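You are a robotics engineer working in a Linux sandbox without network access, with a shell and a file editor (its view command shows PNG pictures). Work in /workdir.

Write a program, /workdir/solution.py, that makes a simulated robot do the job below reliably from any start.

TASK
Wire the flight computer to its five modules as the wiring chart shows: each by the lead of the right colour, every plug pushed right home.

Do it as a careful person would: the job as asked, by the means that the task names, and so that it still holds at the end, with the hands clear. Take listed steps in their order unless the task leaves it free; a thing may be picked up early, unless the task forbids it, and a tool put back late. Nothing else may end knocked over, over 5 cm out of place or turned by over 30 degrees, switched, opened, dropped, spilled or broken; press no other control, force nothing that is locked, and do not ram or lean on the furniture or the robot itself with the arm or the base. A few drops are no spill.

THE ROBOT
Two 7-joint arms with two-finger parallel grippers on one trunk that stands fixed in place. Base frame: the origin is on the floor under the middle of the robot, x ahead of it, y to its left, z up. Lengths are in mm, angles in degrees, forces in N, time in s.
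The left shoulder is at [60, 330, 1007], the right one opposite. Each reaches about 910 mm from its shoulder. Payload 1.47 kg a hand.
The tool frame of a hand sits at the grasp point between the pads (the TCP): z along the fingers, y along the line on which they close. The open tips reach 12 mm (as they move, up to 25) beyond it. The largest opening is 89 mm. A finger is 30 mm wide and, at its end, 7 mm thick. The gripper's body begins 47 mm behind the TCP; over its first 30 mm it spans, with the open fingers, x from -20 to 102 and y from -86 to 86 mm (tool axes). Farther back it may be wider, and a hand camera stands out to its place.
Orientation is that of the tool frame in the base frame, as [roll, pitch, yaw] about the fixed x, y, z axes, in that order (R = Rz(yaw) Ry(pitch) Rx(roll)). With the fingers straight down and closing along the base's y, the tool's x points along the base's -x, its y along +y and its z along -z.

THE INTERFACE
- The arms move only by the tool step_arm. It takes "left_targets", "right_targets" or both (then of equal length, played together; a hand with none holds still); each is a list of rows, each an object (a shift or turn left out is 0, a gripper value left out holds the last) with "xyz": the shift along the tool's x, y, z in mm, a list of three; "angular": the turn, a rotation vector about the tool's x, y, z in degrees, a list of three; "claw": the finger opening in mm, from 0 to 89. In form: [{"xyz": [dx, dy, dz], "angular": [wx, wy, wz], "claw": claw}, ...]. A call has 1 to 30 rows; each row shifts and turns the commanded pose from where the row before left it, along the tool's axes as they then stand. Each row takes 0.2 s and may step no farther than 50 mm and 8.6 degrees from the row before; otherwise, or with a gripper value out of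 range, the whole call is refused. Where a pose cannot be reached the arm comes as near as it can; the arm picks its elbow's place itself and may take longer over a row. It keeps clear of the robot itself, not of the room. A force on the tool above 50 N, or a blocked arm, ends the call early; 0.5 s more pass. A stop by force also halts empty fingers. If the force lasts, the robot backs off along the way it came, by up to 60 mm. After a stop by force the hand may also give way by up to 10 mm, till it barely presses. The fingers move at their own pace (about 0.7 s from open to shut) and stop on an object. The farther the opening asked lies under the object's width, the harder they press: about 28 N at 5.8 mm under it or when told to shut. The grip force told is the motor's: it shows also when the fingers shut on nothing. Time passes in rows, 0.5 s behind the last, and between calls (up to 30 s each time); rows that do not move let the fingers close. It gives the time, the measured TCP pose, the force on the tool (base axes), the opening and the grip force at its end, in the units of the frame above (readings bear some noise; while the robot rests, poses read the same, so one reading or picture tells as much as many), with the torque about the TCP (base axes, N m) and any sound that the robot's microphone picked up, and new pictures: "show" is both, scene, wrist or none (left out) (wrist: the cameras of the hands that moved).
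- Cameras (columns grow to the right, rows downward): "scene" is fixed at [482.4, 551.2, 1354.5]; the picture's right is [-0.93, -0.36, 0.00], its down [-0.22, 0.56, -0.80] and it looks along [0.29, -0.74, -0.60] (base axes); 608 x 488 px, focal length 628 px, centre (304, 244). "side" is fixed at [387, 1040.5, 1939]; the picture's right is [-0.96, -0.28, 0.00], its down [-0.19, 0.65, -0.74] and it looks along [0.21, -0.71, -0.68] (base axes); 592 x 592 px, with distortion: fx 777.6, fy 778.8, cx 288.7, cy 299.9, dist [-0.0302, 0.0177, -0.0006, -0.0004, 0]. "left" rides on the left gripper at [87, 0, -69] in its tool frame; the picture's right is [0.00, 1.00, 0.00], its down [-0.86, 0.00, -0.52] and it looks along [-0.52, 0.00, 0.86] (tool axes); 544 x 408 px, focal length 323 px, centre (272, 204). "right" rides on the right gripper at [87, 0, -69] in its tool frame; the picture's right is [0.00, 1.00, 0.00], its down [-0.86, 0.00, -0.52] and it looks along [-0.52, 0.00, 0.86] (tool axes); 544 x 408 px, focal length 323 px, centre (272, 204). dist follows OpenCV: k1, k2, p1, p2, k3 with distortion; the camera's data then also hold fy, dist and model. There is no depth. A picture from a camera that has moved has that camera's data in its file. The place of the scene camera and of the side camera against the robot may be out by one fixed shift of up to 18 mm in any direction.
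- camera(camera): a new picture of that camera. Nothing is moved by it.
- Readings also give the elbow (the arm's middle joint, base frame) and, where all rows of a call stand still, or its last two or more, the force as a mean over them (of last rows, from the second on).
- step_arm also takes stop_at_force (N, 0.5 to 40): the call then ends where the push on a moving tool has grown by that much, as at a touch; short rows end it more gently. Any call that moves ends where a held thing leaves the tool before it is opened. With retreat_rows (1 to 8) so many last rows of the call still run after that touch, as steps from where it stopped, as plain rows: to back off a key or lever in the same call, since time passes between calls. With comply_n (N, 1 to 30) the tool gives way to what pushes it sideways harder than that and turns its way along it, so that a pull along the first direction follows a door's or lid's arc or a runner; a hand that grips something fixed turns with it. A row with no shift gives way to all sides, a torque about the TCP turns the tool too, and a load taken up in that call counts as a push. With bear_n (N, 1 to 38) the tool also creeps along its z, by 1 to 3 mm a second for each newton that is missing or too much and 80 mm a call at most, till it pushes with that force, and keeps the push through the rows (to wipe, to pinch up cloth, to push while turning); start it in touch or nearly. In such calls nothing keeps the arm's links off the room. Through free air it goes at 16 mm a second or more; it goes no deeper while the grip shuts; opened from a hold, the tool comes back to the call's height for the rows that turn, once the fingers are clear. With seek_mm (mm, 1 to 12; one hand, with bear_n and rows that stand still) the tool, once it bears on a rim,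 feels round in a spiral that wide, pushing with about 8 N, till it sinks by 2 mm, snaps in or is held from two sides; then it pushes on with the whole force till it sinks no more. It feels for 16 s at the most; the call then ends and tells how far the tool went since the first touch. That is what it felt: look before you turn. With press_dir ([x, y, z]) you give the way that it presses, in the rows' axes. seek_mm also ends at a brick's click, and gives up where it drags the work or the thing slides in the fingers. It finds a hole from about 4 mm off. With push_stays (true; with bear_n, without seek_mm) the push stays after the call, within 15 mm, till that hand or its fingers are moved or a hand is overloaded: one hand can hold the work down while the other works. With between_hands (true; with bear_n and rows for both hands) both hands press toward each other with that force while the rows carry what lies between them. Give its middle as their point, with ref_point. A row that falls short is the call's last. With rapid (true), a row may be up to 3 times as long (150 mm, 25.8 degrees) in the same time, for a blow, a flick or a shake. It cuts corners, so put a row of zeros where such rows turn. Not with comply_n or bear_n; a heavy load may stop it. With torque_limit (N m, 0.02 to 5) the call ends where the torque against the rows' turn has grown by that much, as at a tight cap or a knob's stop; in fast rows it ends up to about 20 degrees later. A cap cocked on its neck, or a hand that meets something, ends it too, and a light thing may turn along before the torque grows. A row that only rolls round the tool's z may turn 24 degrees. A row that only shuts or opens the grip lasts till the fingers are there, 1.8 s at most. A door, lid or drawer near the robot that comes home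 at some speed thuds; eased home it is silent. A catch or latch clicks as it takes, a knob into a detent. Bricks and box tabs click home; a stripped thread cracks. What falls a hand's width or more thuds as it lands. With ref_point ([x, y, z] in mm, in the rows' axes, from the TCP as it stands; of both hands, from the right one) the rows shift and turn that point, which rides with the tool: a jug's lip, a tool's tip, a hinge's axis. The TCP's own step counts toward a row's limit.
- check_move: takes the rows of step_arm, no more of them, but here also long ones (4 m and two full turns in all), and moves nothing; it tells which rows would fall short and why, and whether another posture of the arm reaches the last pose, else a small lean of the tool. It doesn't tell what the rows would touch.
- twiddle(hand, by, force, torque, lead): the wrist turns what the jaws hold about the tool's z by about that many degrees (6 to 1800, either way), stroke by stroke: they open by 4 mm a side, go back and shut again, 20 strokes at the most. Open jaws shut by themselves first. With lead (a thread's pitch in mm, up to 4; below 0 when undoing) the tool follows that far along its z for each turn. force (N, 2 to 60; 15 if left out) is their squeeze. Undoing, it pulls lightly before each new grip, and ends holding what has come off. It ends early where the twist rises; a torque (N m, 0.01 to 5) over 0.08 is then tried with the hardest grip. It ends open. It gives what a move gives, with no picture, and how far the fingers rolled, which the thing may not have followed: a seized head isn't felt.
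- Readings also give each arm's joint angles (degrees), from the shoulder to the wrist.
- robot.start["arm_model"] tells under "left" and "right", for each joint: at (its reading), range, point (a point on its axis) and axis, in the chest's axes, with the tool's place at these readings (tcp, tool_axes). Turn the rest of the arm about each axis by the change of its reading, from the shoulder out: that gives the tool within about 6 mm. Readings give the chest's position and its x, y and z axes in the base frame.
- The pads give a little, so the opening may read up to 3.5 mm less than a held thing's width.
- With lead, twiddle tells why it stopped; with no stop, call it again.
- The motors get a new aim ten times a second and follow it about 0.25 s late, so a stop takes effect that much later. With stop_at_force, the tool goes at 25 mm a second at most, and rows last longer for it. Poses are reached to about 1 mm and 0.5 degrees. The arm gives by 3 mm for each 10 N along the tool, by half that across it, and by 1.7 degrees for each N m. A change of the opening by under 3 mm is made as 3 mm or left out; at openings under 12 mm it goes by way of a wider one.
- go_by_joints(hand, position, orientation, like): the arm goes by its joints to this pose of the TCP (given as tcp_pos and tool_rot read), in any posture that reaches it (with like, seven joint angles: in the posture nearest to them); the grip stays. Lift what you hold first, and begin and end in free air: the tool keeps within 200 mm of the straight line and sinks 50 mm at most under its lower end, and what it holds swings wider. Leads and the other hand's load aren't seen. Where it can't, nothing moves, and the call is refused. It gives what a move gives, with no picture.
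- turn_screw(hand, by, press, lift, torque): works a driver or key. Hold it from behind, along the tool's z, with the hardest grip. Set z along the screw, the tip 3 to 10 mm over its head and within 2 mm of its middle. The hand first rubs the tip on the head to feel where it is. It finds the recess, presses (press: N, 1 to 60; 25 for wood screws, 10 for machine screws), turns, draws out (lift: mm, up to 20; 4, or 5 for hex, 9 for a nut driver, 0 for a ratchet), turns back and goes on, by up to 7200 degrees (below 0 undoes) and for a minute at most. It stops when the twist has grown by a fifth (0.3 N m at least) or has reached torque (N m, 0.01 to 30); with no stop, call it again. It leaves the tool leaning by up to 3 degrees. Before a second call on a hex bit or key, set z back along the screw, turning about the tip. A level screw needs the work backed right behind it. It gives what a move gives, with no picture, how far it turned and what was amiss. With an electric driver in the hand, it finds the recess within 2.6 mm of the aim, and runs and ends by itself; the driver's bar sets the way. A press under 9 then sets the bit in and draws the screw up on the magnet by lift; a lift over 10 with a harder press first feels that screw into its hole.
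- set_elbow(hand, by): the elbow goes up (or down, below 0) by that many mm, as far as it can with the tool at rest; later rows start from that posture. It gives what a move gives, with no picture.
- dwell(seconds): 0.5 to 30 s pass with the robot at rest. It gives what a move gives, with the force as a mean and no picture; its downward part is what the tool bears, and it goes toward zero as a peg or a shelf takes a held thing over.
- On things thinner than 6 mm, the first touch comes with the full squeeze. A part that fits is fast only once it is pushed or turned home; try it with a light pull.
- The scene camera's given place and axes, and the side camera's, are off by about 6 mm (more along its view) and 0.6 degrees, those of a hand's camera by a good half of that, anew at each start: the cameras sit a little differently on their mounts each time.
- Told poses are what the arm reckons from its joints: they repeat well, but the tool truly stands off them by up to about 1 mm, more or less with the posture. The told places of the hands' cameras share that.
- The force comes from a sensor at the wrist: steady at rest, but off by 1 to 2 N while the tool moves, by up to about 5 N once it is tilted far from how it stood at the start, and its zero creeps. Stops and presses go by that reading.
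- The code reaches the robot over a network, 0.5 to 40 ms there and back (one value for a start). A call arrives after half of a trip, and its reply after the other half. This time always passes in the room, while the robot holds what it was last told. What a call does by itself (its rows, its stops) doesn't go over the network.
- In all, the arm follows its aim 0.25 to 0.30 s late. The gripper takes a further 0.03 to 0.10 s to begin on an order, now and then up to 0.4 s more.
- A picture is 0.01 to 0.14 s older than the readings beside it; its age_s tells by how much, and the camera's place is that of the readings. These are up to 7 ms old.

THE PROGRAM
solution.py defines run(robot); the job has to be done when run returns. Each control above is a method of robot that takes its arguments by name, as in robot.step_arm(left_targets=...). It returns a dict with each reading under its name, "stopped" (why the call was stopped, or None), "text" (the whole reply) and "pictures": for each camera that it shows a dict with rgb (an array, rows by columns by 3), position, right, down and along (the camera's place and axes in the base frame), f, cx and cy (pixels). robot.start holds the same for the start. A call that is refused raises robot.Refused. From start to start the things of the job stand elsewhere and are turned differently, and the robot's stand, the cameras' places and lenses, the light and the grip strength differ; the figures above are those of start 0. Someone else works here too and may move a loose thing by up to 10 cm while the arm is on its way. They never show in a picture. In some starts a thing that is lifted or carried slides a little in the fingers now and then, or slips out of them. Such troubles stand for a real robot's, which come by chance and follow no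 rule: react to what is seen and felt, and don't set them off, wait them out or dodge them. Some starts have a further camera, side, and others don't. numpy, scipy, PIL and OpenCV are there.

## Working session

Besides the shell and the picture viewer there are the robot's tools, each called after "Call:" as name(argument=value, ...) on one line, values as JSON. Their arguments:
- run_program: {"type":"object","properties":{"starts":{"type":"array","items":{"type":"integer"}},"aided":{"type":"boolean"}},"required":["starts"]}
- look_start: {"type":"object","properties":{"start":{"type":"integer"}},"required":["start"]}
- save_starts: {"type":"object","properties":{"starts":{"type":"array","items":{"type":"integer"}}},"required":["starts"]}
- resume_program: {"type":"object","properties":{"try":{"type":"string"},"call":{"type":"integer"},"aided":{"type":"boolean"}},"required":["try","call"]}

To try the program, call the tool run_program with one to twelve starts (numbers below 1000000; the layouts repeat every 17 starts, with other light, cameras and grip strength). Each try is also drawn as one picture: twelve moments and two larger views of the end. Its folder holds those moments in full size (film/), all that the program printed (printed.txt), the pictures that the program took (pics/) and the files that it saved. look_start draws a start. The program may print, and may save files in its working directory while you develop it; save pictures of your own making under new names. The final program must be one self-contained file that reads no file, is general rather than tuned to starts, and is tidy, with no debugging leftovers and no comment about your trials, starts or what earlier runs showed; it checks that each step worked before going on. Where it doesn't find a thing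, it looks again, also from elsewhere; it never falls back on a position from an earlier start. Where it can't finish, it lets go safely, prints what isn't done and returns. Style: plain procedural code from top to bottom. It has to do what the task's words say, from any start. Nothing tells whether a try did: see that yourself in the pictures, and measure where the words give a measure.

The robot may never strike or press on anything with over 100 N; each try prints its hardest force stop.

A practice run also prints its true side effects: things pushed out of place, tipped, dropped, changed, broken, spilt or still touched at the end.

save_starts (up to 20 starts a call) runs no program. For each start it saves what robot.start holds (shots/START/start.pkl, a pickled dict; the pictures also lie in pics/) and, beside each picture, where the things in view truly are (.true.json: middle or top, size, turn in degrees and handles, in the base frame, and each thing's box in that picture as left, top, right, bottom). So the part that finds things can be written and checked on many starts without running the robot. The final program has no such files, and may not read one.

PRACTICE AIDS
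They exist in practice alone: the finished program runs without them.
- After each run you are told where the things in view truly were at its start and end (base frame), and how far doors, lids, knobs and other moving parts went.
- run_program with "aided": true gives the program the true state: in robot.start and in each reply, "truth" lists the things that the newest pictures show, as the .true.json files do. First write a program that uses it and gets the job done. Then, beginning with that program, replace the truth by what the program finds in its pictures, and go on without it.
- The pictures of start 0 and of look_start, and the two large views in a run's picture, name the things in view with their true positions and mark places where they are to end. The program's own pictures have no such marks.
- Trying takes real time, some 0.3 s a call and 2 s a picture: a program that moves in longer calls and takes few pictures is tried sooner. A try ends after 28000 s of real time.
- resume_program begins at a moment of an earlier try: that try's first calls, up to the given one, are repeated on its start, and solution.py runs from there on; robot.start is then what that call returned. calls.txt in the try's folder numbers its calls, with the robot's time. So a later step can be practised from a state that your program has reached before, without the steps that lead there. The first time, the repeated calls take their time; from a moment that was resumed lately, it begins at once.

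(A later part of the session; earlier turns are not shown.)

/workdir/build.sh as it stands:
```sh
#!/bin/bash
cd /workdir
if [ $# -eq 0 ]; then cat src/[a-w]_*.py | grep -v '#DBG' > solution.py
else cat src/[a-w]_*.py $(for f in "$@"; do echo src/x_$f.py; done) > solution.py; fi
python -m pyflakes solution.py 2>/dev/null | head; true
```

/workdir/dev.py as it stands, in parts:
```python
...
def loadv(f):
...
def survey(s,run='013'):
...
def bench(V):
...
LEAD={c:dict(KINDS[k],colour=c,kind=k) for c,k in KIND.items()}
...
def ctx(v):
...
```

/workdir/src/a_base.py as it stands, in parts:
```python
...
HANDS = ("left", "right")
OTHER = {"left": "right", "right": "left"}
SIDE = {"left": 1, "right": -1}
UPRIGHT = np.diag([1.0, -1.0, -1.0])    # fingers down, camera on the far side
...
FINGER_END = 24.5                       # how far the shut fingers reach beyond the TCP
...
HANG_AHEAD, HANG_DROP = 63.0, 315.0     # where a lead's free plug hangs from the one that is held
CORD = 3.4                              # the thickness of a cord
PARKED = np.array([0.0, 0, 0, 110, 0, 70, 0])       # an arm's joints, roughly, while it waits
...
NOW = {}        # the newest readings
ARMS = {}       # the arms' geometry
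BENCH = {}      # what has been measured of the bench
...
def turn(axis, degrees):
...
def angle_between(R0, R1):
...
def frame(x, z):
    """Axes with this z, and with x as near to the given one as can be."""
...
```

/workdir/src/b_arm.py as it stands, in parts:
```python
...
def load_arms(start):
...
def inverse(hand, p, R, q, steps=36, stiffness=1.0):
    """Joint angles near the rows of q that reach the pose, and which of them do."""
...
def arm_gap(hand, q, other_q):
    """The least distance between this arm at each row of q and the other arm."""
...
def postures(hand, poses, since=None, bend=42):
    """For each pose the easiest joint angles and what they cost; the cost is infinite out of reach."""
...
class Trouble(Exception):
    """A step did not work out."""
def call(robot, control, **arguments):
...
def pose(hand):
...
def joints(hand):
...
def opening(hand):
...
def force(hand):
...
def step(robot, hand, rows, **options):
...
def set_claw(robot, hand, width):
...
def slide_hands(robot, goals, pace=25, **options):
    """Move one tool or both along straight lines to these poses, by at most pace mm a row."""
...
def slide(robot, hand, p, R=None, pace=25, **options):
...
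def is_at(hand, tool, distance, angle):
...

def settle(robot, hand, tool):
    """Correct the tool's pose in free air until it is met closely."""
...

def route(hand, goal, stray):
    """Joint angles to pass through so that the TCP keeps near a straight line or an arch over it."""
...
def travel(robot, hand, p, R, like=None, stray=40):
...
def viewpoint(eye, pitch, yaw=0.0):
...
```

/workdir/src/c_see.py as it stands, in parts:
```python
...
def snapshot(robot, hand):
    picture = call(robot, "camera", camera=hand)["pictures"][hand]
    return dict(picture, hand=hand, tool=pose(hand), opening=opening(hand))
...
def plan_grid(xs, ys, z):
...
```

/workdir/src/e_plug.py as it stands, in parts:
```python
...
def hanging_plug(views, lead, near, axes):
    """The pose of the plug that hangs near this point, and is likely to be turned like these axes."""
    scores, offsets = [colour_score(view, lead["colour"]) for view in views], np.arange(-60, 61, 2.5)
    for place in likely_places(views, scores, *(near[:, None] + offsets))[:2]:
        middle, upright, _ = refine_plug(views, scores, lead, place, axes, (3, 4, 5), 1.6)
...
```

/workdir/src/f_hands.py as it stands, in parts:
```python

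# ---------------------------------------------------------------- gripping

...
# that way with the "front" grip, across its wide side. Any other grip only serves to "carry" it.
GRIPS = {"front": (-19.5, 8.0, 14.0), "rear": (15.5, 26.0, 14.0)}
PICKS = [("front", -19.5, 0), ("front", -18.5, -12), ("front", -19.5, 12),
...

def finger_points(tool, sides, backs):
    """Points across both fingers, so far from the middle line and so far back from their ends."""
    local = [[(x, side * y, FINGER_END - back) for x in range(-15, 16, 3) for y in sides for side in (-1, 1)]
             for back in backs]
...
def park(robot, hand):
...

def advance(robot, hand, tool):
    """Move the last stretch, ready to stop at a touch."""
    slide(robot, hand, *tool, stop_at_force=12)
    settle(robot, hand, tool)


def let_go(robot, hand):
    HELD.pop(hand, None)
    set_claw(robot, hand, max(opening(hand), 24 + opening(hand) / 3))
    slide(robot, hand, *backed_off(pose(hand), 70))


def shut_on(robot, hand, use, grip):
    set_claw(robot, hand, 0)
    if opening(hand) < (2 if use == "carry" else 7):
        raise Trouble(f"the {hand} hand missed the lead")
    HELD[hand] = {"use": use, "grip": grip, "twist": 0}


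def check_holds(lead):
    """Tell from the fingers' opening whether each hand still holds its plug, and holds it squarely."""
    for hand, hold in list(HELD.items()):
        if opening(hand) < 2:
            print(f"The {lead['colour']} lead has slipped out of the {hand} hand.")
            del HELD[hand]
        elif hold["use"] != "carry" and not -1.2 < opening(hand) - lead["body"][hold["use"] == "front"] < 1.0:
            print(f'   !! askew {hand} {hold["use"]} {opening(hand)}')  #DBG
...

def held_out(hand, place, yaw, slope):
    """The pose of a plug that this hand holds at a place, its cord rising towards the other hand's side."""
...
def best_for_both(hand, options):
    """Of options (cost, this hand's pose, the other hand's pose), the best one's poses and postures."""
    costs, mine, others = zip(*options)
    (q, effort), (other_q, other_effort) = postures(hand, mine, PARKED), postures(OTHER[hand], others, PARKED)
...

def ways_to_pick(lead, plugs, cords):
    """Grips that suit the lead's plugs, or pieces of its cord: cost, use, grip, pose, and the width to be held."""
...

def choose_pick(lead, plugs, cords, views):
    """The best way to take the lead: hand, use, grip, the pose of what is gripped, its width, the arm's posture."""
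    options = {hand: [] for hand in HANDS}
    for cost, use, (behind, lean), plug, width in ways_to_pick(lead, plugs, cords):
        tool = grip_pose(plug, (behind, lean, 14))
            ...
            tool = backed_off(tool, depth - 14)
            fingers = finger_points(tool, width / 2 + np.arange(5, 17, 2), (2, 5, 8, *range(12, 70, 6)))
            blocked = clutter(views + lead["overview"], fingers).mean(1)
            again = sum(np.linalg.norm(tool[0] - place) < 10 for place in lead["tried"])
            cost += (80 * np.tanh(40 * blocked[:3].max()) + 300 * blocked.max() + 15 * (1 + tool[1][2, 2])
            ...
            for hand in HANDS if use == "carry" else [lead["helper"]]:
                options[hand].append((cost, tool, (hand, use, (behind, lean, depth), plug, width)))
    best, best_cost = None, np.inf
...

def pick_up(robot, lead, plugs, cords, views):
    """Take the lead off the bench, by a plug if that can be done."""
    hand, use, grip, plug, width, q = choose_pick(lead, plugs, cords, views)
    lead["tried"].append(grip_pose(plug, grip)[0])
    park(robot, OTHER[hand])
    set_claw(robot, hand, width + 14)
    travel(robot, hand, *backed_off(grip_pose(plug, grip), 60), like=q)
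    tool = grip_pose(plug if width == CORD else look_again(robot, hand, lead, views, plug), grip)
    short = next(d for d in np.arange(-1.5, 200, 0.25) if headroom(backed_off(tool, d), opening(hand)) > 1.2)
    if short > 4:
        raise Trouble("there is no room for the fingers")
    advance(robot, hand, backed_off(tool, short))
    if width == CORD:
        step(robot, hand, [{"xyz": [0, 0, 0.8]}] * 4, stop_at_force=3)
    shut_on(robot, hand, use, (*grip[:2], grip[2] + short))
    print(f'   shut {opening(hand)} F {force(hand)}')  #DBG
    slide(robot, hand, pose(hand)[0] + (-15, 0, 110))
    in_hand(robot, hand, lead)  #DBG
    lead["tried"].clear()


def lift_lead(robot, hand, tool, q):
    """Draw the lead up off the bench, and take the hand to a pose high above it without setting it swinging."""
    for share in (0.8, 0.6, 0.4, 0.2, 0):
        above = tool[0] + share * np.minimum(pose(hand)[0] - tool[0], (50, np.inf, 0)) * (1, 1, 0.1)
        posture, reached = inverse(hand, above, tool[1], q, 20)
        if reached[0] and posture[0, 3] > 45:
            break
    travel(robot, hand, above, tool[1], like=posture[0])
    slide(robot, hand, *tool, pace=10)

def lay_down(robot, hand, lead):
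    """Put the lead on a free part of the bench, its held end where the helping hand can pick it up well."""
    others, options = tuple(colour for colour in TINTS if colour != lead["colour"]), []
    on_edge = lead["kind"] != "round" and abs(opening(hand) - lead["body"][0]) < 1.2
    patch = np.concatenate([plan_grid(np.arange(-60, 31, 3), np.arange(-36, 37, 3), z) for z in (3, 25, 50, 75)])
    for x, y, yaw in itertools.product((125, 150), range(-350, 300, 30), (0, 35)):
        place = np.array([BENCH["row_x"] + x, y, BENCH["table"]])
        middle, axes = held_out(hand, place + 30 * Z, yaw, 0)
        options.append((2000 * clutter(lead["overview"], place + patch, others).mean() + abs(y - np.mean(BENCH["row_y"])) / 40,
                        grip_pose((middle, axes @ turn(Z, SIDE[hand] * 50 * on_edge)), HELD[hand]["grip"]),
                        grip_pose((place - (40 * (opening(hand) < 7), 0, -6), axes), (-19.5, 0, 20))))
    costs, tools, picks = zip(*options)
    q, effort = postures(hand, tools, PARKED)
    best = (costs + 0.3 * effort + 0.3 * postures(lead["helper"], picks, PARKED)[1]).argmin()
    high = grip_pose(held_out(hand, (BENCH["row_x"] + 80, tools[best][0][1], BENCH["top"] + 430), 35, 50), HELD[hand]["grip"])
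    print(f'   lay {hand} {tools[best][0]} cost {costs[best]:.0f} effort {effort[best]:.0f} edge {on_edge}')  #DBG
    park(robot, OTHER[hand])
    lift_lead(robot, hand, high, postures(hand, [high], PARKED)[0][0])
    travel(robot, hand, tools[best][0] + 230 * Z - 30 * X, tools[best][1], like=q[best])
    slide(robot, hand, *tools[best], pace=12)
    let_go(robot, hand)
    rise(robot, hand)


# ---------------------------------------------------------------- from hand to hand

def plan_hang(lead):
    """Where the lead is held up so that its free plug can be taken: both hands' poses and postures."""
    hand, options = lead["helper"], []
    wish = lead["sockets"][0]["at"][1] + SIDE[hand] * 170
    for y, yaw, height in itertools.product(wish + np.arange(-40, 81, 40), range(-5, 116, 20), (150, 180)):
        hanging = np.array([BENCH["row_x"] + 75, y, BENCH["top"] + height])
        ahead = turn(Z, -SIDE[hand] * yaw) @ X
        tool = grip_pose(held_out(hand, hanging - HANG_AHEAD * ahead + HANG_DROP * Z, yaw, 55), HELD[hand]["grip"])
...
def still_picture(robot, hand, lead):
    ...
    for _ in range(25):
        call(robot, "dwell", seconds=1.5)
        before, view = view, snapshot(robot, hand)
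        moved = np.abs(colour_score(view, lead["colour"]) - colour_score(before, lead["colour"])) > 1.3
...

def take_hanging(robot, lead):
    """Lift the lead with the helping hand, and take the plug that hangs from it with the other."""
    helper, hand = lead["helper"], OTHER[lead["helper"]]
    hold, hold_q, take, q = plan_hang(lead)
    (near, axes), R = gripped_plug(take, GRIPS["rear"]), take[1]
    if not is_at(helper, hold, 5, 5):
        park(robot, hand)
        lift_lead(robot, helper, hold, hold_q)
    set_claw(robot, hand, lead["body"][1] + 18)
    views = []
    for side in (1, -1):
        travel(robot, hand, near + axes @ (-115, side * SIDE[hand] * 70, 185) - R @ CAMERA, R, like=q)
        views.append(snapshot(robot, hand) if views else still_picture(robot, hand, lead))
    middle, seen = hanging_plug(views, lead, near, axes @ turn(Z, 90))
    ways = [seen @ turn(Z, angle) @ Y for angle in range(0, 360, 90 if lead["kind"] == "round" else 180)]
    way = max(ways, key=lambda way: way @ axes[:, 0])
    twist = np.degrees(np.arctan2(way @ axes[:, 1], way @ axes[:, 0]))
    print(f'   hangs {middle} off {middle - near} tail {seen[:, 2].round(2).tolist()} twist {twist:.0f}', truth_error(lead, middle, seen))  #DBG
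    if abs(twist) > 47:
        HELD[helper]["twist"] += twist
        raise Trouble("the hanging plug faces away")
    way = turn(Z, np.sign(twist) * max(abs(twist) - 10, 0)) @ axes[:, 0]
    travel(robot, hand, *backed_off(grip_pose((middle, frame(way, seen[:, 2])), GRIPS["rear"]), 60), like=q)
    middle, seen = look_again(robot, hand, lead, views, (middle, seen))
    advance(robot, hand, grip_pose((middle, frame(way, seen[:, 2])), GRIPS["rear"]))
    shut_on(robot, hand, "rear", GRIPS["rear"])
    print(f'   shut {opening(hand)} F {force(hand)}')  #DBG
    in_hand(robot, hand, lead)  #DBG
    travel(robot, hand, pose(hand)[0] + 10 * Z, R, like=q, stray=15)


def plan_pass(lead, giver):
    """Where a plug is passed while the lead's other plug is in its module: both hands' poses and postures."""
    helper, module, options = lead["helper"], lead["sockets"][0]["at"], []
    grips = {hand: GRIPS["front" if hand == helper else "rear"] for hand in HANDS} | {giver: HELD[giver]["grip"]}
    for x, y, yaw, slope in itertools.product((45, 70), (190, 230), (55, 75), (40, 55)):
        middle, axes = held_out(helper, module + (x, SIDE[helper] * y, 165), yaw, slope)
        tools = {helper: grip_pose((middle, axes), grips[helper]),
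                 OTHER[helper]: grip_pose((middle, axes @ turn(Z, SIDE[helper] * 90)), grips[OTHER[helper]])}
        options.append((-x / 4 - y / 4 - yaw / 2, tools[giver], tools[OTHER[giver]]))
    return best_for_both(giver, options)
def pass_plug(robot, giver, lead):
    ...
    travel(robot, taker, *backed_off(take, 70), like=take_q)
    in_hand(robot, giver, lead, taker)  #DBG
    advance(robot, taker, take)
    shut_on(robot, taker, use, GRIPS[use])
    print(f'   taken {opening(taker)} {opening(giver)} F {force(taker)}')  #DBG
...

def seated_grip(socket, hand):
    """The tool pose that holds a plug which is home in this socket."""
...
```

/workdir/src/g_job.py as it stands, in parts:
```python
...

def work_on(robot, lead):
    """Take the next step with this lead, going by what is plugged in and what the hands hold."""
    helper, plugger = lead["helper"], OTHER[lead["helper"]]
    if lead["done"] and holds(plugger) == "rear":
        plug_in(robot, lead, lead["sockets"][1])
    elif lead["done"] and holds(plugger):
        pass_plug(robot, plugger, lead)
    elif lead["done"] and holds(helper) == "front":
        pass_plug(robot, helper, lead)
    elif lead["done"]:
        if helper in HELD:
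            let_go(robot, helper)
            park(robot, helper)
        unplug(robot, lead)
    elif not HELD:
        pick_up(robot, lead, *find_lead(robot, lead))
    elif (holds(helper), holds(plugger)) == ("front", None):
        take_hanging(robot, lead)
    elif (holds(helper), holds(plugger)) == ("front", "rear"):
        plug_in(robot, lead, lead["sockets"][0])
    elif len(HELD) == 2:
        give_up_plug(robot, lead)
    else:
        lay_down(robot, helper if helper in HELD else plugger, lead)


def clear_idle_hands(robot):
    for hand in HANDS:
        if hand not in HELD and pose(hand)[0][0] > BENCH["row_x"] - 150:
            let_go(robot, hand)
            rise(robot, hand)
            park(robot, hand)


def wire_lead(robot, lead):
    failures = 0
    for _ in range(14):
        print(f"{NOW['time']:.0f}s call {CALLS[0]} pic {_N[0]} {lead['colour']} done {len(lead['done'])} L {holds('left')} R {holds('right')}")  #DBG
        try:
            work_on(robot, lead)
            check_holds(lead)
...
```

View /workdir/v/a.png

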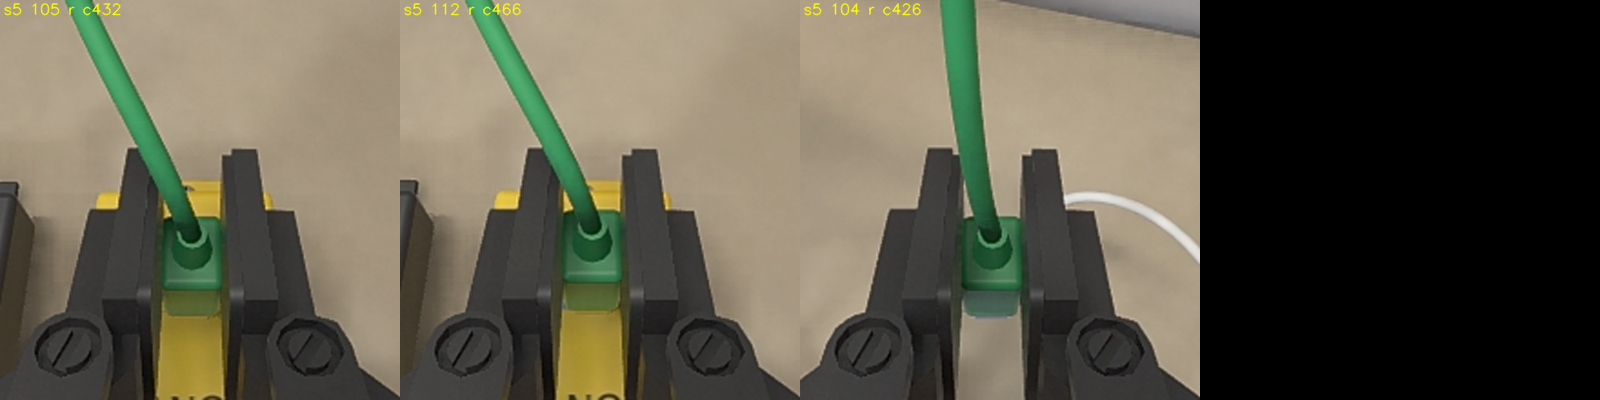

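```bash
cd /workdir; cp -r src old/v3_src
python - <<'E'
import re
def sub(path, old, new, count=1):
    s=open(path).read(); assert old in s, (path, old[:60]); open(path,'w').write(s.replace(old,new,count))
def cut(path, start, end, new):
    s=open(path).read(); i=s.index(start); j=s.index(end,i) if end else len(s); open(path,'w').write(s[:i]+new+s[j:])
sub('src/c_see.py','''    picture = call(robot, "camera"''','''    call(robot, "dwell", seconds=0.5)       # a picture is older than the readings beside it
    picture = call(robot, "camera"''')
cut('src/b_arm.py','def settle(','def route(','''def advance(robot, hand, tool):
    """Move the last stretch to a pose and meet it closely; False where something is in the way."""
    free = force(hand)
    try:
        for _ in range(3):
            slide(robot, hand, *tool, stop_at_force=8)
            if is_at(hand, tool, 0.7, 0.6) or np.linalg.norm(force(hand) - free) > 4:
                break
    except Trouble:
        return False
    return is_at(hand, tool, 2.5, 2.5)


def leaning(hand, p, R, like):
    """The pose at p with the fingers pointing as much further outwards as it takes to reach it, and its posture."""
    across = np.cross(p - ARMS[hand]["point"][0], Z)
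    for lean in range(0, 50, 7):
        q, reached = inverse(hand, p, turn(across, lean) @ R, like, 20)
        if reached[0] and q[0, 3] > 48:
            return p, turn(across, lean) @ R, q[0]
    raise Trouble(f"the {hand} hand cannot reach {np.round(p)}")


''')
F='src/f_hands.py'
sub(F,'"rear": (15.5, 26.0, 14.0)','"rear": (15.5, 21.0, 14.0)')
cut(F,'def advance(','def let_go(','')
sub(F,'for x in range(-15, 16, 3) for y in sides','for x in np.linspace(-length, length, 13) for y in sides')
sub(F,'def finger_points(tool, sides, backs):','def finger_points(tool, sides, backs, length=15):')
sub(F,'''    local = [[(x, side * y, FINGER_END - back) for x in np.linspace(-length, length, 13) for y in sides for side in (-1, 1)]
             for back in backs]''','''    local = [[(x, side * y, FINGER_END - back) for x in np.linspace(-length, length, 13)
              for y in sides for side in (-1, 1)] for back in backs]''')
cut(F,'def ways_to_pick(','def choose_pick(','''def ways_to_pick(lead, plugs, cords, views):
    """Grips that suit the lead's plugs, or pieces of its cord: cost, use, grip, pose, and the width to be held."""
    for middle, axes in plugs:
        behind_plug = middle * (1, 1, 0) + plan_grid(np.arange(48.0, 61, 3), np.arange(-9.0, 10), 0) @ frame(axes[:, 2], Z).T
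        kinked = 1 - clutter(views, behind_plug + (BENCH["table"] + 2) * Z, (lead["colour"],)).any(1).mean()
        print(f'   kinked {kinked:.1f}')  #DBG
        for (use, behind, lean), swing in itertools.product(PICKS, (0, -8, 8, *range(30, 331, 30))):
            plug = middle, frame(-Z + 0.05 * X, axes[:, 2]) @ turn(Z, swing)
            roll = np.degrees(np.arccos(min(abs(axes[:, 0] @ plug[1][:, 0]), 1)))
            askew = min(roll, 90 - roll) if lead["kind"] == "round" or use == "carry" else roll
            cost = 0.6 * askew + (45 + abs(behind) if use == "carry" else -15 * kinked)     # let the straight end hang
            yield cost, use, (behind, lean), plug, lead["body"][1]
    for cord, lean in itertools.product(cords, (0, -10, -20)):
        yield 45, "carry", (0, lean), cord, CORD


''')
sub(F,'in ways_to_pick(lead, plugs, cords):','in ways_to_pick(lead, plugs, cords, views):')
sub(F,'''            fingers = finger_points(tool, width / 2 + np.arange(5, 17, 2), (2, 5, 8, *range(12, 70, 6)))
            blocked = clutter(views + lead["overview"], fingers).mean(1)
''','''            fingers = finger_points(tool, width / 2 + np.arange(4, 17, 2), (2, 5, 8, 12, 16, 20), 18)
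            blocked = clutter(views + lead["overview"], fingers).mean(1)
''')
cut(F,'def pick_up(','def lift_lead(','''def pick_up(robot, lead, plugs, cords, views):
    """Take the lead off the bench, by a plug if that can be done."""
    hand, use, grip, plug, width, q = choose_pick(lead, plugs, cords, views)
    tool = grip_pose(plug, grip)
    lead["tried"].append(tool[0])
    park(robot, OTHER[hand])
    set_claw(robot, hand, width + 14)
    hover, R = backed_off(tool, 28)
    # Coming in from behind pushes aside the leads that are plugged in and arch over the bench.
    beyond = hover + np.clip(BENCH["row_x"] + 160 - hover[0], 0, 70) * bool(BENCH["spans"]) * X
    travel(robot, hand, *leaning(hand, beyond + 130 * Z, R, q))
    slide(robot, hand, *leaning(hand, beyond, R, q)[:2])
    slide(robot, hand, hover, R, pace=12)
    tool = grip_pose(plug if width == CORD else look_again(robot, hand, lead, views, plug), grip)
    short = next(d for d in np.arange(-1.5, 200, 0.25) if headroom(backed_off(tool, d), opening(hand)) > 1.2)
    tool = backed_off(tool, short)
    if short > 4 or not (advance(robot, hand, tool) or is_at(hand, tool, 3.5, 3)):
        print(f'   short {short} off {pose(hand)[0] - tool[0]} F {force(hand)}')  #DBG
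        raise Trouble("there is no room for the fingers")
    if width == CORD:
        step(robot, hand, [{"xyz": [0, 0, 0.8]}] * 4, stop_at_force=3)
    shut_on(robot, hand, use, (*grip[:2], grip[2] + short))
    print(f'   shut {opening(hand)} F {force(hand)}')  #DBG
    slide(robot, hand, *leaning(hand, pose(hand)[0] + 130 * Z, tool[1], q)[:2])
    in_hand(robot, hand, lead)  #DBG
    lead["tried"].clear()


''')
cut(F,'def lay_down(','# ------------------------------------------------------------','''def lay_down(robot, hand, lead):
    """Lay the lead out on the bench, its held end on a free place where the helping hand can pick it up well."""
    others, options = tuple(colour for colour in TINTS if colour != lead["colour"]), []
    on_edge = lead["kind"] != "round" and abs(opening(hand) - lead["body"][0]) < 1.2
    grip = (60, *HELD[hand]["grip"][1:]) if opening(hand) < 7 else HELD[hand]["grip"]
    patch = np.concatenate([plan_grid(np.arange(-50, 31, 3), np.arange(-42, 43, 3), z) for z in (3, 10, 30, 55)])
    weights = np.exp(-((patch[..., 0] + 12) / 35) ** 2 - (patch[..., 1] / 28) ** 2 - patch[..., 2] / 40)
    for x, y, yaw in itertools.product((90, 115, 140), range(-400, 300, 20), range(-90, 91, 30)):
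        place = np.array([BENCH["row_x"] + x, y, BENCH["table"]])
        middle, axes = held_out(hand, place + 28 * Z, yaw, 0)
        far = np.clip(place + 250 * axes[:, 2], (0, BENCH["row_y"][0] - 40, 0), (BENCH["row_x"] + 190, BENCH["row_y"][1] - 20, np.inf))
        crowd = (clutter(lead["overview"], place + patch @ frame(axes[:, 2], Z).T, others) * weights).sum() / weights.sum()
        if BENCH["row_y"][0] < y < BENCH["row_y"][1] - 20:
            options.append((1500 * crowd - (far - place) @ axes[:, 2] / 10 - x / 5,
                            grip_pose((middle, axes @ turn(Z, SIDE[hand] * 50 * on_edge)), grip),
                            grip_pose((place + 6 * Z, axes), (-19.5, 0, 20)),
                            grip_pose(held_out(hand, far - HANG_AHEAD * axes[:, 2] + 440 * Z, yaw, 50), HELD[hand]["grip"])))
    costs, tools, picks, highs = zip(*sorted(options, key=lambda option: option[0])[:250])
    (q, effort), (high_q, high_effort) = postures(hand, tools, PARKED), postures(hand, highs, PARKED)
    costs = costs + 0.3 * (effort + high_effort + postures(lead["helper"], picks, PARKED)[1])
    best = costs.argmin()
    if not np.isfinite(costs[best]):
        raise Trouble("there is no place to lay the lead down")
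    print(f'   lay {hand} {tools[best][0]} from {highs[best][0]} x {tools[best][1][:, 0].round(2).tolist()} cost {costs[best]:.0f} effort {effort[best]:.0f} {high_effort[best]:.0f} edge {on_edge} q {high_q[best].round()} {q[best].round()}')  #DBG
    park(robot, OTHER[hand])
    lift_lead(robot, hand, highs[best], high_q[best])
    travel(robot, hand, *leaning(hand, tools[best][0] + 70 * Z, tools[best][1], q[best]), stray=30)
    advance(robot, hand, tools[best])
    let_go(robot, hand)
    rise(robot, hand)


''')
sub(F,'''        call(robot, "dwell", seconds=1.5)
''','''        call(robot, "dwell", seconds=1.0)
''')
cut(F,'def take_hanging(','def plan_pass(','''def take_hanging(robot, lead):
    """Lift the lead with the helping hand, and take the plug that hangs from it with the other."""
    helper, hand = lead["helper"], OTHER[lead["helper"]]
    hold, hold_q, take, q = plan_hang(lead)
    near, axes = gripped_plug(take, GRIPS["rear"])
    if not is_at(helper, hold, 5, 5):
        park(robot, hand)
        lift_lead(robot, helper, hold, hold_q)
    set_claw(robot, hand, 70)
    views, heading = [], np.degrees(np.arctan2(axes[1, 0], axes[0, 0]))
    for side in (SIDE[hand], -SIDE[hand]):
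        travel(robot, hand, *viewpoint(near + axes @ (-155, side * 75, 185), 35, heading - side * 18), like=q)
        views.append(snapshot(robot, hand) if views else still_picture(robot, hand, lead))
    check_holds(lead)
    middle, seen = hanging_plug(views, lead, near, axes @ turn(Z, 90))
    ways = [seen @ turn(Z, angle) @ Y for angle in range(0, 360, 90 if lead["kind"] == "round" else 180)]
    way = max(ways, key=lambda way: way @ axes[:, 0])
    twist = np.degrees(np.arctan2(way @ axes[:, 1], way @ axes[:, 0]))
    print(f'   hangs {middle} off {middle - near} tail {seen[:, 2].round(2).tolist()} twist {twist:.0f}', truth_error(lead, middle, seen))  #DBG
    if abs(twist) > 47:
        HELD[helper]["twist"] += twist
        raise Trouble("the hanging plug faces away")
    way = turn(Z, np.sign(twist) * max(abs(twist) - 10, 0)) @ axes[:, 0]
    behind, lean, depth = GRIPS["rear"]
    tilt = np.degrees(np.arcsin(seen[:, 2] @ way))
    grip = behind, np.clip(lean + tilt, 8, 25) - tilt, depth       # any steeper, and the camera pushes the cord away
    set_claw(robot, hand, lead["body"][1] + 18)
    travel(robot, hand, *backed_off(grip_pose((middle, frame(way, seen[:, 2])), grip), 50), like=q)
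    middle, seen = look_again(robot, hand, lead, views, (middle, seen))
    if not advance(robot, hand, grip_pose((middle, frame(way, seen[:, 2])), grip)):
        raise Trouble("the hand did not get to the hanging plug")
    shut_on(robot, hand, "rear" if 14 < grip[1] < 32 else "carry", grip)
    print(f'   shut {opening(hand)} F {force(hand)} lean {grip[1]:.0f}')  #DBG
    in_hand(robot, hand, lead)  #DBG
    travel(robot, hand, pose(hand)[0] + 10 * Z, take[1], like=q, stray=15)


def hang_again(robot, lead):
    """Draw the cord straight by the plug that is held badly, and let that hang again."""
    helper, hand = lead["helper"], OTHER[lead["helper"]]
    hold, _, take, _ = plan_hang(lead)
    behind, lean, depth = HELD[hand]["grip"]
    take = grip_pose(gripped_plug(take, GRIPS["rear"]), (behind, np.clip(lean, 8, 32), depth))
    if not is_at(helper, hold, 5, 5):
        slide_hands(robot, {name: (pose(name)[0] + 100 * Z, pose(name)[1]) for name in HANDS})
        slide_hands(robot, {hand: (take[0] + 40 * Z, take[1]), helper: hold}, pace=15)
    advance(robot, hand, take)
    advance(robot, hand, (take[0] - 15 * Z, take[1]))
    advance(robot, hand, (take[0] - 5 * Z, take[1]))
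    let_go(robot, hand)


''')
sub(F,'''    advance(robot, taker, take)
''','''    if not advance(robot, taker, take):
        raise Trouble(f"the {taker} hand did not get to the plug")
''')
cut(F,'def seated_grip(',None,'''def grip_at(socket, hand, height, grip):
    """The tool pose that holds a plug so high above its seat; the hand cannot be turned quite level there."""
    axes = BENCH["axes"] @ turn(Y, max(18 - grip[1], 0))
    return grip_pose((socket.get(hand, socket["at"]) + (height - 10) * Z + 23.5 * axes[:, 2], axes), grip)


def plug_in(robot, lead, socket):
    """Bring the held plug over the socket, feel it in and push it home."""
    hand, helper = OTHER[lead["helper"]], lead["helper"]
    (start, R), ahead = grip_at(socket, hand, lead["tip"] + 5, HELD[hand]["grip"]), BENCH["axes"][:, 0]
    seat = start - (lead["tip"] + 5) * Z  #DBG
    spanned = any(min(ys) < socket["at"][1] < max(ys) for ys in BENCH["spans"])
    side = -40 * ahead if spanned else 20 * ahead
    waiting = plan_pass(lead, helper)[0] if helper in HELD else None
    for height, lift in ((110, 110), (20, 0)):
        slide_hands(robot, {hand: (start + side + height * Z, R)}
                    | ({helper: (waiting[0] + lift * Z, waiting[1])} if waiting else {}))
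    for shift in (0, -5, 5):
        slide(robot, hand, start + shift * ahead + 10 * Z, R)
        check_holds(lead)
        if holds(hand) != "rear":
            raise Trouble("the plug has shifted in the fingers")
        advance(robot, hand, (start + shift * ahead, R))
        in_hand(robot, hand, lead)  #DBG
        t0 = NOW['time']  #DBG
        reply = step(robot, hand, [{}] * 3, bear_n=27, seek_mm=4, press_dir=(R.T @ -Z).tolist())
        print(f"   insert {hand} snap {'snap' in reply['text']} {NOW['time'] - t0:.1f}s end {pose(hand)[0] - seat} turned {angle_between(pose(hand)[1], R):.1f} open {opening(hand)} F {force(hand)} q {joints(hand).round()}", [l[-22:] for l in reply['text'].split('\\n') if 'went' in l])  #DBG
        if "snap" in reply["text"]:
            lead["done"].append(socket)
            let_go(robot, hand)
            snapshot(robot, hand)  #DBG
            rise(robot, hand)
            return
        slide(robot, hand, np.array([*pose(hand)[0][:2], start[2] + 10]), pace=8)
    HELD[hand]["use"] = "carry"
    slide(robot, hand, pose(hand)[0] + 30 * Z)
    raise Trouble("the plug did not snap in")


def put_away(robot, hand):
    """Lower what the hand holds to the bench behind the sockets, and let it go."""
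    rise(robot, hand, 110)
    for height in (pose(hand)[0][2], BENCH["top"] + 55):
        advance(robot, hand, (np.array([BENCH["row_x"] + 80, pose(hand)[0][1], height]), pose(hand)[1]))
    let_go(robot, hand)
    rise(robot, hand)
    park(robot, hand)


def unplug(robot, lead):
    """Take hold of the lead again by the plug that is in a socket, and draw that out."""
    hand = OTHER[lead["helper"]]
    tool = grip_at(lead["done"][0], hand, 0, GRIPS["rear"])
    park(robot, lead["helper"])
    set_claw(robot, hand, lead["body"][0] + 14)
    travel(robot, hand, backed_off(tool, 70)[0] + 90 * Z, tool[1], like=postures(hand, [tool])[0][0])
    slide(robot, hand, *backed_off(tool, 70))
    if not advance(robot, hand, tool):
        raise Trouble("the hand did not get to the plug in its socket")
    lead["done"].clear()
    shut_on(robot, hand, "rear", GRIPS["rear"])
    slide(robot, hand, tool[0] + 25 * Z, pace=4)
    rise(robot, hand)
''')
sub('src/e_plug.py','np.arange(-60, 61, 2.5)\n    for place','np.arange(-90, 91, 3.0)\n    for place')
G='src/g_job.py'
cut(G,'def work_on(',None,'''def work_on(robot, lead):
    """Take the next step with this lead, going by what is plugged in and what the hands hold."""
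    helper, plugger = lead["helper"], OTHER[lead["helper"]]
    state = holds(helper), holds(plugger)
    if "lost" in state:
        put_away(robot, plugger if plugger in HELD else helper)
    elif lead["done"]:
        if state[1] == "rear":
            plug_in(robot, lead, lead["sockets"][1])
        elif state[1] or state[0] == "front":
            pass_plug(robot, plugger if state[1] else helper, lead)
        elif state[0]:
            put_away(robot, helper)
        else:
            unplug(robot, lead)
    elif not HELD:
        pick_up(robot, lead, *find_lead(robot, lead))
    elif state == ("front", None):
        take_hanging(robot, lead)
    elif state == ("front", "rear"):
        plug_in(robot, lead, lead["sockets"][0])
    elif state == (None, "rear"):
        pass_plug(robot, plugger, lead)
    elif len(HELD) == 2:
        hang_again(robot, lead)
    else:
        lay_down(robot, helper if helper in HELD else plugger, lead)


def clear_idle_hands(robot):
    for hand in HANDS:
        if hand not in HELD and pose(hand)[0][0] > BENCH["row_x"] - 150:
            let_go(robot, hand)
            rise(robot, hand)
            park(robot, hand)


def wire_lead(robot, lead):
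    """Work on a lead until both its plugs are home; where steps keep failing, begin it afresh."""
    failures = 0
    for _ in range(24):
        print(f"{NOW['time']:.0f}s call {CALLS[0]} pic {_N[0]} {lead['colour']} done {len(lead['done'])} L {holds('left')} R {holds('right')}")  #DBG
        try:
            if failures:
                clear_idle_hands(robot)
            work_on(robot, lead)
            failures = 0
        except (Trouble, robot.Refused) as trouble:
            print(f"{lead['colour']} lead: {trouble}")
            failures += 1
        check_holds(lead)
        if len(lead["done"]) == 2:
            BENCH["spans"].append([socket["at"][1] for socket in lead["done"]])
            return True
        for hold in HELD.values() if failures > 2 else ():
            hold["use"] = "lost" if failures > 4 or lead["done"] else "carry"
    return False


def run(robot):
    NOW.update(robot.start)
    load_arms(robot.start)
    leads = survey_bench(robot)
    for lead in sorted(leads, key=lambda lead: abs(lead["sockets"][0]["at"][1] - lead["sockets"][1]["at"][1])):
        if not wire_lead(robot, lead):
            return
    look_over_bench(robot)
    park(robot, "right")
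    report(robot)  #DBG
''')
sub(F,'''elif hold["use"] != "carry" and not''','''elif hold["use"] in GRIPS and not''')
E
./build.sh dev; cat t24.py; cat t23.py
```

```text
exec(open('dev.py').read())
st=pickle.load(open('shots/0/start.pkl','rb')); load_arms(st); NOW.update(st)
def truth_error(*a): return ''
ims=[]
for s,idx,c in ((19,(43,44),'yellow'),(19,(63,64),'yellow'),(14,(26,27),'white'),(14,(88,89),'green')):
    V=[loadv(glob.glob(f'runs/021_start{s}/p{i:03d}_*.pkl')[0]) for i in idx]; ctx(V[0]); lead=dict(LEAD[c],helper='left',tried=[],overview=[loadv(glob.glob(f'runs/021_start{s}/p{i-2:03d}_*.pkl')[0]) for i in idx])
    T=[np.array(t['centre'],float) for t in V[0]['S']['truth'] if t['name']==c+' plug']; near=np.mean(T,0); t=time.time()
    P=loose_plugs(V,lead,near[0]+np.arange(-60,61,2.5),near[1]+np.arange(-70,71,2.5),2); C=cord_pieces(V,lead,[m for m,_ in P]); print(s,c,T,[m for m,_ in P],len(C),round(time.time()-t,1))
    ch=choose_pick(lead,P,C,V); print(round(time.time()-t,1))
    im=V[0]['rgb'].copy()
    for m,A in C:
        w=project(V[0],np.array([m-15*A[:,2],m+15*A[:,2]])); cv2.arrowedLine(im,(int(w[0].real),int(w[0].imag)),(int(w[1].real),int(w[1].imag)),(255,0,255),1)
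    w=project(V[0],finger_points(grip_pose(ch[3],ch[2]),(ch[4]/2+7,ch[4]/2+14),(0,))[0])
    for p in w: im[int(p.imag),int(p.real)]=(0,255,255)
    G=plan_grid(near[0]+np.arange(130,-70,-.5),near[1]+np.arange(130,-130,-.5),745); O=flatten(V[0],V[0]['rgb'],G); O[clutter(V+lead['overview'],G)]=(255,0,255)
    for z in range(755,810,6): G[...,2]=z; O[clutter(V+lead['overview'],G)]=(0,255,255)
    ims+=[im,O]
save(ims,4)
V=[loadv(glob.glob(f'runs/021_start19/p{i:03d}_*.pkl')[0]) for i in (43,44,41,42)]; ctx(V[0]); lead=LEAD['yellow']
C=cord_pieces(V[:2],lead,[np.array([704.4,102.3,746]),np.array([710.8,125.6,745.7])])
for m,A in C:
    tool=grip_pose((m,A),(0,0,23.5)); print(m,A[:,2],headroom(tool,17.4),clutter(V,finger_points(tool,1.7+np.arange(5,17,2),(2,5,8,*range(12,70,6)))).mean(1).round(2).tolist(),[postures(h,[tool],PARKED)[1] for h in HANDS])
exec(open('dev.py').read())
st=pickle.load(open('shots/0/start.pkl','rb')); load_arms(st); NOW.update(st)
for h in HANDS: NOW[h+'_joint angles']=PARKED
for s in (14,19):
  V=survey(s); comp,mods=bench(V)
  for c,k,m in (('blue',0,'white'),('red',2,'red'),('yellow',1,'blue'),('green',3,'yellow')):
    l=dict(LEAD[c],sockets=[mods[m],comp[k]],helper='left' if mods[m]['at'][1]<comp[k]['at'][1] else 'right'); A=l['helper']; B=OTHER[A]
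    print(c,mods[m]['at']); t=time.time()
    HELD.clear(); HELD[A]=dict(use='front',grip=(-19.5,0,20),twist=0)
    g=plan_hang(l); print('      ways',g[0][1][:,2].round(2).tolist(),g[2][1][:,2].round(2).tolist(),round(time.time()-t,1)); g=plan_pass(l,A); print('      ways',g[0][1][:,2].round(2).tolist(),g[2][1][:,2].round(2).tolist())
  for tw in (60,90,-60):
    HELD[A]['twist']=tw; g=plan_hang(l); print('      twist',tw,g[0][1][:,2].round(2).tolist(),g[2][1][:,2].round(2).tolist())
```

```bash
cd /workdir; cat > ed.py <<'E'
def sub(path, old, new, count=1):
    s=open(path).read(); assert old in s, (path, old[:60]); open(path,'w').write(s.replace(old,new,count))
def cut(path, start, end, new):
    s=open(path).read(); i=s.index(start); j=s.index(end,i) if end else len(s); open(path,'w').write(s[:i]+new+s[j:])
A,B,C,D,E,F,G=('src/'+n+'.py' for n in 'a_base b_arm c_see d_row e_plug f_hands g_job'.split())
E
python - <<'E'
from ed import *
sub(F,'''    hover, R = backed_off(tool, 28)
''','''    hover, R = backed_off(tool, 22)
''')
sub(F,'''    beyond = hover + np.clip(BENCH["row_x"] + 160 - hover[0], 0, 70) * bool(BENCH["spans"]) * X
''','''    beyond = hover + bool(BENCH["spans"]) * np.interp(hover[0] - BENCH["row_x"], (25, 30, 90, 160), (0, 70, 70, 0)) * X
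''')
sub(F,'''def held_out(''','''def confirm_hold(lead, hand):
    use = holds(hand)
    check_holds(lead)
    if holds(hand) != use:
        raise Trouble(f"the plug has shifted in the {hand} hand")


def held_out(''')
sub(F,'''    check_holds(lead)
    middle, seen = hanging_plug''','''    confirm_hold(lead, helper)
    middle, seen = hanging_plug''')
sub(F,'''        check_holds(lead)
        if holds(hand) != "rear":
            raise Trouble("the plug has shifted in the fingers")
''','''        confirm_hold(lead, hand)
''')
sub(F,'''    in_hand(robot, giver, lead, taker)  #DBG
''','''    confirm_hold(lead, giver)
    in_hand(robot, giver, lead, taker)  #DBG
''')
E
./build.sh dev; cat > t29.py <<'E'
exec(open('dev.py').read())
st=pickle.load(open('shots/0/start.pkl','rb')); load_arms(st); NOW.update(st)
def truth_error(*a): return ''
def park(*a): pass
def lift_lead(*a): pass
def travel(r,h,p,R,q=None,**k): print('  travel',p,angle_between(R,UPRIGHT).round(),q.round())
advance=let_go=rise=park
def L(s,i): return loadv(glob.glob(f'runs/022_start{s}/p{i:03d}_*.pkl')[0])
for s,i,c,h,hp in ((14,122,'green','right','left'),(19,45,'yellow','left','left'),(14,11,'blue','left','right'),(14,11,'blue','right','right'),(1,11,'green','right','left')):
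    ov=[L(s,i),L(s,i+1)]; ctx(ov[0]); lead=dict(LEAD[c],helper=hp,tried=[],overview=ov); NOW[h+'_opening']=3.3; HELD[h]=dict(grip=(0,0,22)); t=time.time()
    lay_down(None,h,lead); print(s,c,BENCH['row_y'],round(time.time()-t,1))
V=[L(14,13),L(14,14)]; ctx(V[0]); lead=dict(LEAD['blue'],helper='right',tried=[],overview=[L(14,11),L(14,12)]); near=np.array([780,-255,746.])
P=loose_plugs(V,lead,near[0]+np.arange(-60,61,2.5),near[1]+np.arange(-70,71,2.5),2); print([m for m,_ in P]); choose_pick(lead,P,cord_pieces(V,lead,[m for m,_ in P]),V)
# hang views reachable?
for s in (14,19):
  V=survey(s); comp,mods=bench(V)
  for c,k,m in (('blue',0,'white'),('red',2,'red'),('yellow',1,'blue'),('green',3,'yellow')):
    l=dict(LEAD[c],sockets=[mods[m],comp[k]],helper='left' if mods[m]['at'][1]<comp[k]['at'][1] else 'right'); A=l['helper']; hand=OTHER[A]
    HELD.clear(); HELD[A]=dict(use='front',grip=(-19.5,0,20),twist=0); hold,hq,take,q=plan_hang(l); near,axes=gripped_plug(take,GRIPS['rear']); heading=np.degrees(np.arctan2(axes[1,0],axes[0,0]))
    for side in (SIDE[hand],-SIDE[hand]):
        T=viewpoint(near+axes@(-155,side*75,185),35,heading-side*18); qq,ok=inverse(hand,*T,q,14); print('      ',ok,T[0],qq[0].round(),arm_gap(hand,qq,hq).round())
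E
python t29.py | cut -c1-220
```

```text
Traceback (most recent call last):
  File "/workdir/t29.py", line 11, in <module>
    lay_down(None,h,lead); print(s,c,BENCH['row_y'],round(time.time()-t,1))
    ~~~~~~~~^^^^^^^^^^^^^
  File "/workdir/src/f_hands.py", line 231, in lay_down
    raise Trouble("there is no place to lay the lead down")
Trouble: there is no place to lay the lead down
```

```bash
cd /workdir; python - <<'E'
from ed import *
sub(F,'''        if BENCH["row_y"][0] < y < BENCH["row_y"][1] - 20:
''','''        if BENCH["row_y"][0] < y < BENCH["row_y"][1] - 20 and min(SIDE[hand] * y, SIDE[lead["helper"]] * y) > -110:
''')
sub(F,'zip(*sorted(options, key=lambda option: option[0])[:250])','zip(*options)')
sub(F,'''    costs = costs + 0.3 * (effort + high''','''    print('  ',len(costs),np.isfinite(effort).sum(),np.isfinite(high_effort).sum(),np.isfinite(postures(lead["helper"], picks, PARKED)[1]).sum())  #DBG
    costs = costs + 0.3 * (effort + high''')
E
python t29.py | cut -c1-220
```

```text
   189 45 108 82
   lay right [726.2 -90.  790.7] from [ 705.1 -145.1 1194.8] x [0.87, -0.5, 0.0] cost 15 effort 23 17 edge False q [ 30.  18.  -3.  74. -45.  64.  69.] [21. 63. -3. 48.  3. 68. 49.]
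  travel [726.2 -90.  860.7] 31.0 [22. 50. -3. 63.  3. 60. 48.]
14 green (np.float64(-439.3286163167975), np.float64(95.33361845020463)) 1.7
   357 143 164 249
   lay left [725.4  90.  790.2] from [ 704.3  145.1 1194.4] x [0.87, 0.5, 0.0] cost -11 effort 23 17 edge False q [ 30.  18.  -3.  74. -45.  64.  69.] [21. 63. -3. 49.  3. 68. 49.]
  travel [725.4  90.  860.2] 31.0 [22. 49. -3. 64.  3. 60. 48.]
19 yellow (np.float64(-290.57230420299317), np.float64(244.62978210643786)) 2.8
   189 27 69 123
   lay left [726.2  90.  790.7] from [ 705.1   35.4 1194.8] x [0.87, 0.5, 0.0] cost 13 effort 23 31 edge False q [ 40.  37.  -5.  46. -43.  77.  69.] [21. 63. -3. 48.  3. 68. 49.]
  travel [726.2  90.  860.7] 31.0 [22. 50. -3. 63.  3. 60. 48.]
14 blue (np.float64(-439.3286163167975), np.float64(95.33361845020463)) 1.6
   504 301 343 438
   lay right [ 754.2 -248.   790.7] from [ 734.3 -152.6 1194.8] x [0.5, 0.87, 0.0] cost -34 effort 16 17 edge False q [ -3.  24.  10.  66.  40.  63. -65.] [  3.  60.   7.  55.  -6.  66. -51.]
  travel [ 754.2 -248.   860.7] 60.0 [  4.  56.   7.  50.  -6.  74. -51.]
14 blue (np.float64(-439.3286163167975), np.float64(95.33361845020463)) 3.7
   231 48 93 125
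   lay right [724.8 -90.  789.6] from [ 703.7 -145.1 1193.8] x [0.87, -0.5, 0.0] cost 42 effort 22 17 edge False q [ 30.  18.  -3.  75. -45.  64.  69.] [21. 63. -3. 49.  3. 68. 49.]
  travel [724.8 -90.  859.6] 31.0 [22. 49. -3. 64.  3. 60. 48.]
1 green (np.float64(-291.3502899656053), np.float64(243.85840602949867)) 1.9
[array([ 783.2, -282.8,  746.2]), array([ 780. , -227.3,  746.5])]
   kinked 0.4
   kinked 1.0
   choice right front [-18.5 -12.   23.5] at [ 783.2 -282.8  746.2] width 12 cost 24 way [-0.0, -0.0, -1.0] q [ 4. 51.  0. 78. -1. 39.  3.]
   both #28 cost 67 right [ 607.2 -223.6 1230. ] [ -3.  -7.  -1. 101.  52.  62. -75.] other [ 648.4 -141.9  940.1] [ 41.  42.   1. 102.  12. -34.  -8.]
       [ True] [592.1 -21.5 997.2] [  2.  23.  17. 120. -58. -35.  30.] [225.]
       [ True] [ 516.  -130.1  997.2] [ 67.  29.  -2. 105.  79. -43. -50.] [144.]
   both #32 cost 66 right [ 635.7 -162.2 1230. ] [ -0.  11.  -2.  79.  55.  80. -82.] other [646.5 -71.3 940.1] [ 53.  41.  -6. 103.  51. -39. -26.]
       [ True] [552.4  22.6 997.2] [ 33.   8.  -2. 143.  -4. -37.   2.] [225.]
       [ True] [ 518.  -105.5  997.2] [ 64.  42.   4.  82.  98. -63. -63.] [144.]
   both #32 cost 60 left [ 635.7  -32.2 1230. ] [ 18.  18.   3.  72.  48.  61. -67.] other [ 646.5 -123.   940.1] [ 20.  25.   4. 134.  11. -49.  -6.]
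       [ True] [ 552.4 -216.9  997.2] [ -2.   3.  -8. 147. -59. -48.  27.] [225.]
       [ True] [518.  -88.8 997.2] [ 41.  12.  15. 134.  76. -55. -37.] [144.]
   both #24 cost 67 left [ 635.7 -142.1 1230. ] [ 33.  31.  -5.  54.  46.  59. -57.] other [ 646.5 -232.9  940.1] [  1.  22.   4. 140. -12. -51.   3.]
       [ True] [ 552.4 -326.8  997.2] [-20.  10.  -9. 138. -80. -57.  36.] [225.]
       [ True] [ 518.  -198.7  997.2] [ 21.  -2.  19. 154.  58. -48. -25.] [144.]
   both #32 cost 61 right [ 634.8  -87.6 1229.4] [  6.  11.   1.  79.  53.  71. -77.] other [645.7   3.3 939.5] [ 44.  33.  -4. 119.  34. -43. -14.]
       [ True] [551.5  97.2 996.5] [ 24.   3.  -9. 149. -26. -40.  13.] [225.]
       [ True] [517.2 -31.  996.5] [ 59.  29.   5. 106.  90. -59. -51.] [144.]
   both #32 cost 60 right [ 634.8  -12.5 1229.4] [ 13.  14.   3.  76.  50.  64. -71.] other [645.7  78.4 939.5] [ 29.  28.   1. 129.  20. -47.  -9.]
       [ True] [551.5 172.3 996.5] [  8.   2.  -9. 149. -47. -45.  23.] [225.]
       [ True] [517.2  44.1 996.5] [ 49.  18.  11. 125.  81. -57. -42.] [144.]
   both #32 cost 61 left [ 634.8  116.9 1229.4] [  4.  11.   0.  80.  54.  74. -79.] other [645.7  26.  939.5] [ 43.  36.   1. 113.  41. -43. -22.]
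       [ True] [551.5 -67.9 996.5] [ 22.   5.  -0. 147. -16. -39.   8.] [225.]
       [ True] [517.2  60.2 996.5] [ 57.  34.  10.  98.  92. -62. -55.] [144.]
   both #14 cost 60 left [ 634.8  -33.8 1229.4] [ 18.  18.   3.  72.  48.  61. -67.] other [ 645.7 -124.7  939.5] [ 20.  25.   4. 134.  11. -49.  -6.]
       [ True] [ 551.5 -218.5  996.5] [ -3.   3.  -8. 148. -59. -48.  27.] [225.]
       [ True] [517.2 -90.4 996.5] [ 41.  12.  15. 135.  76. -55. -37.] [144.]
```

```bash
cd /workdir; python - <<'E'
from ed import *
sub(F,'heading - side * 18','heading - side * 12')
cut(F,"    print('  ',len(costs)","    costs = costs + 0.3 * (effort + high","")
sub(F,'''                options[hand].append((cost, tool, (hand''','''                options[hand].append((cost + 25 * (hand != lead["helper"]), tool, (hand''')
E
./build.sh dev
```

```text
(no output)
```

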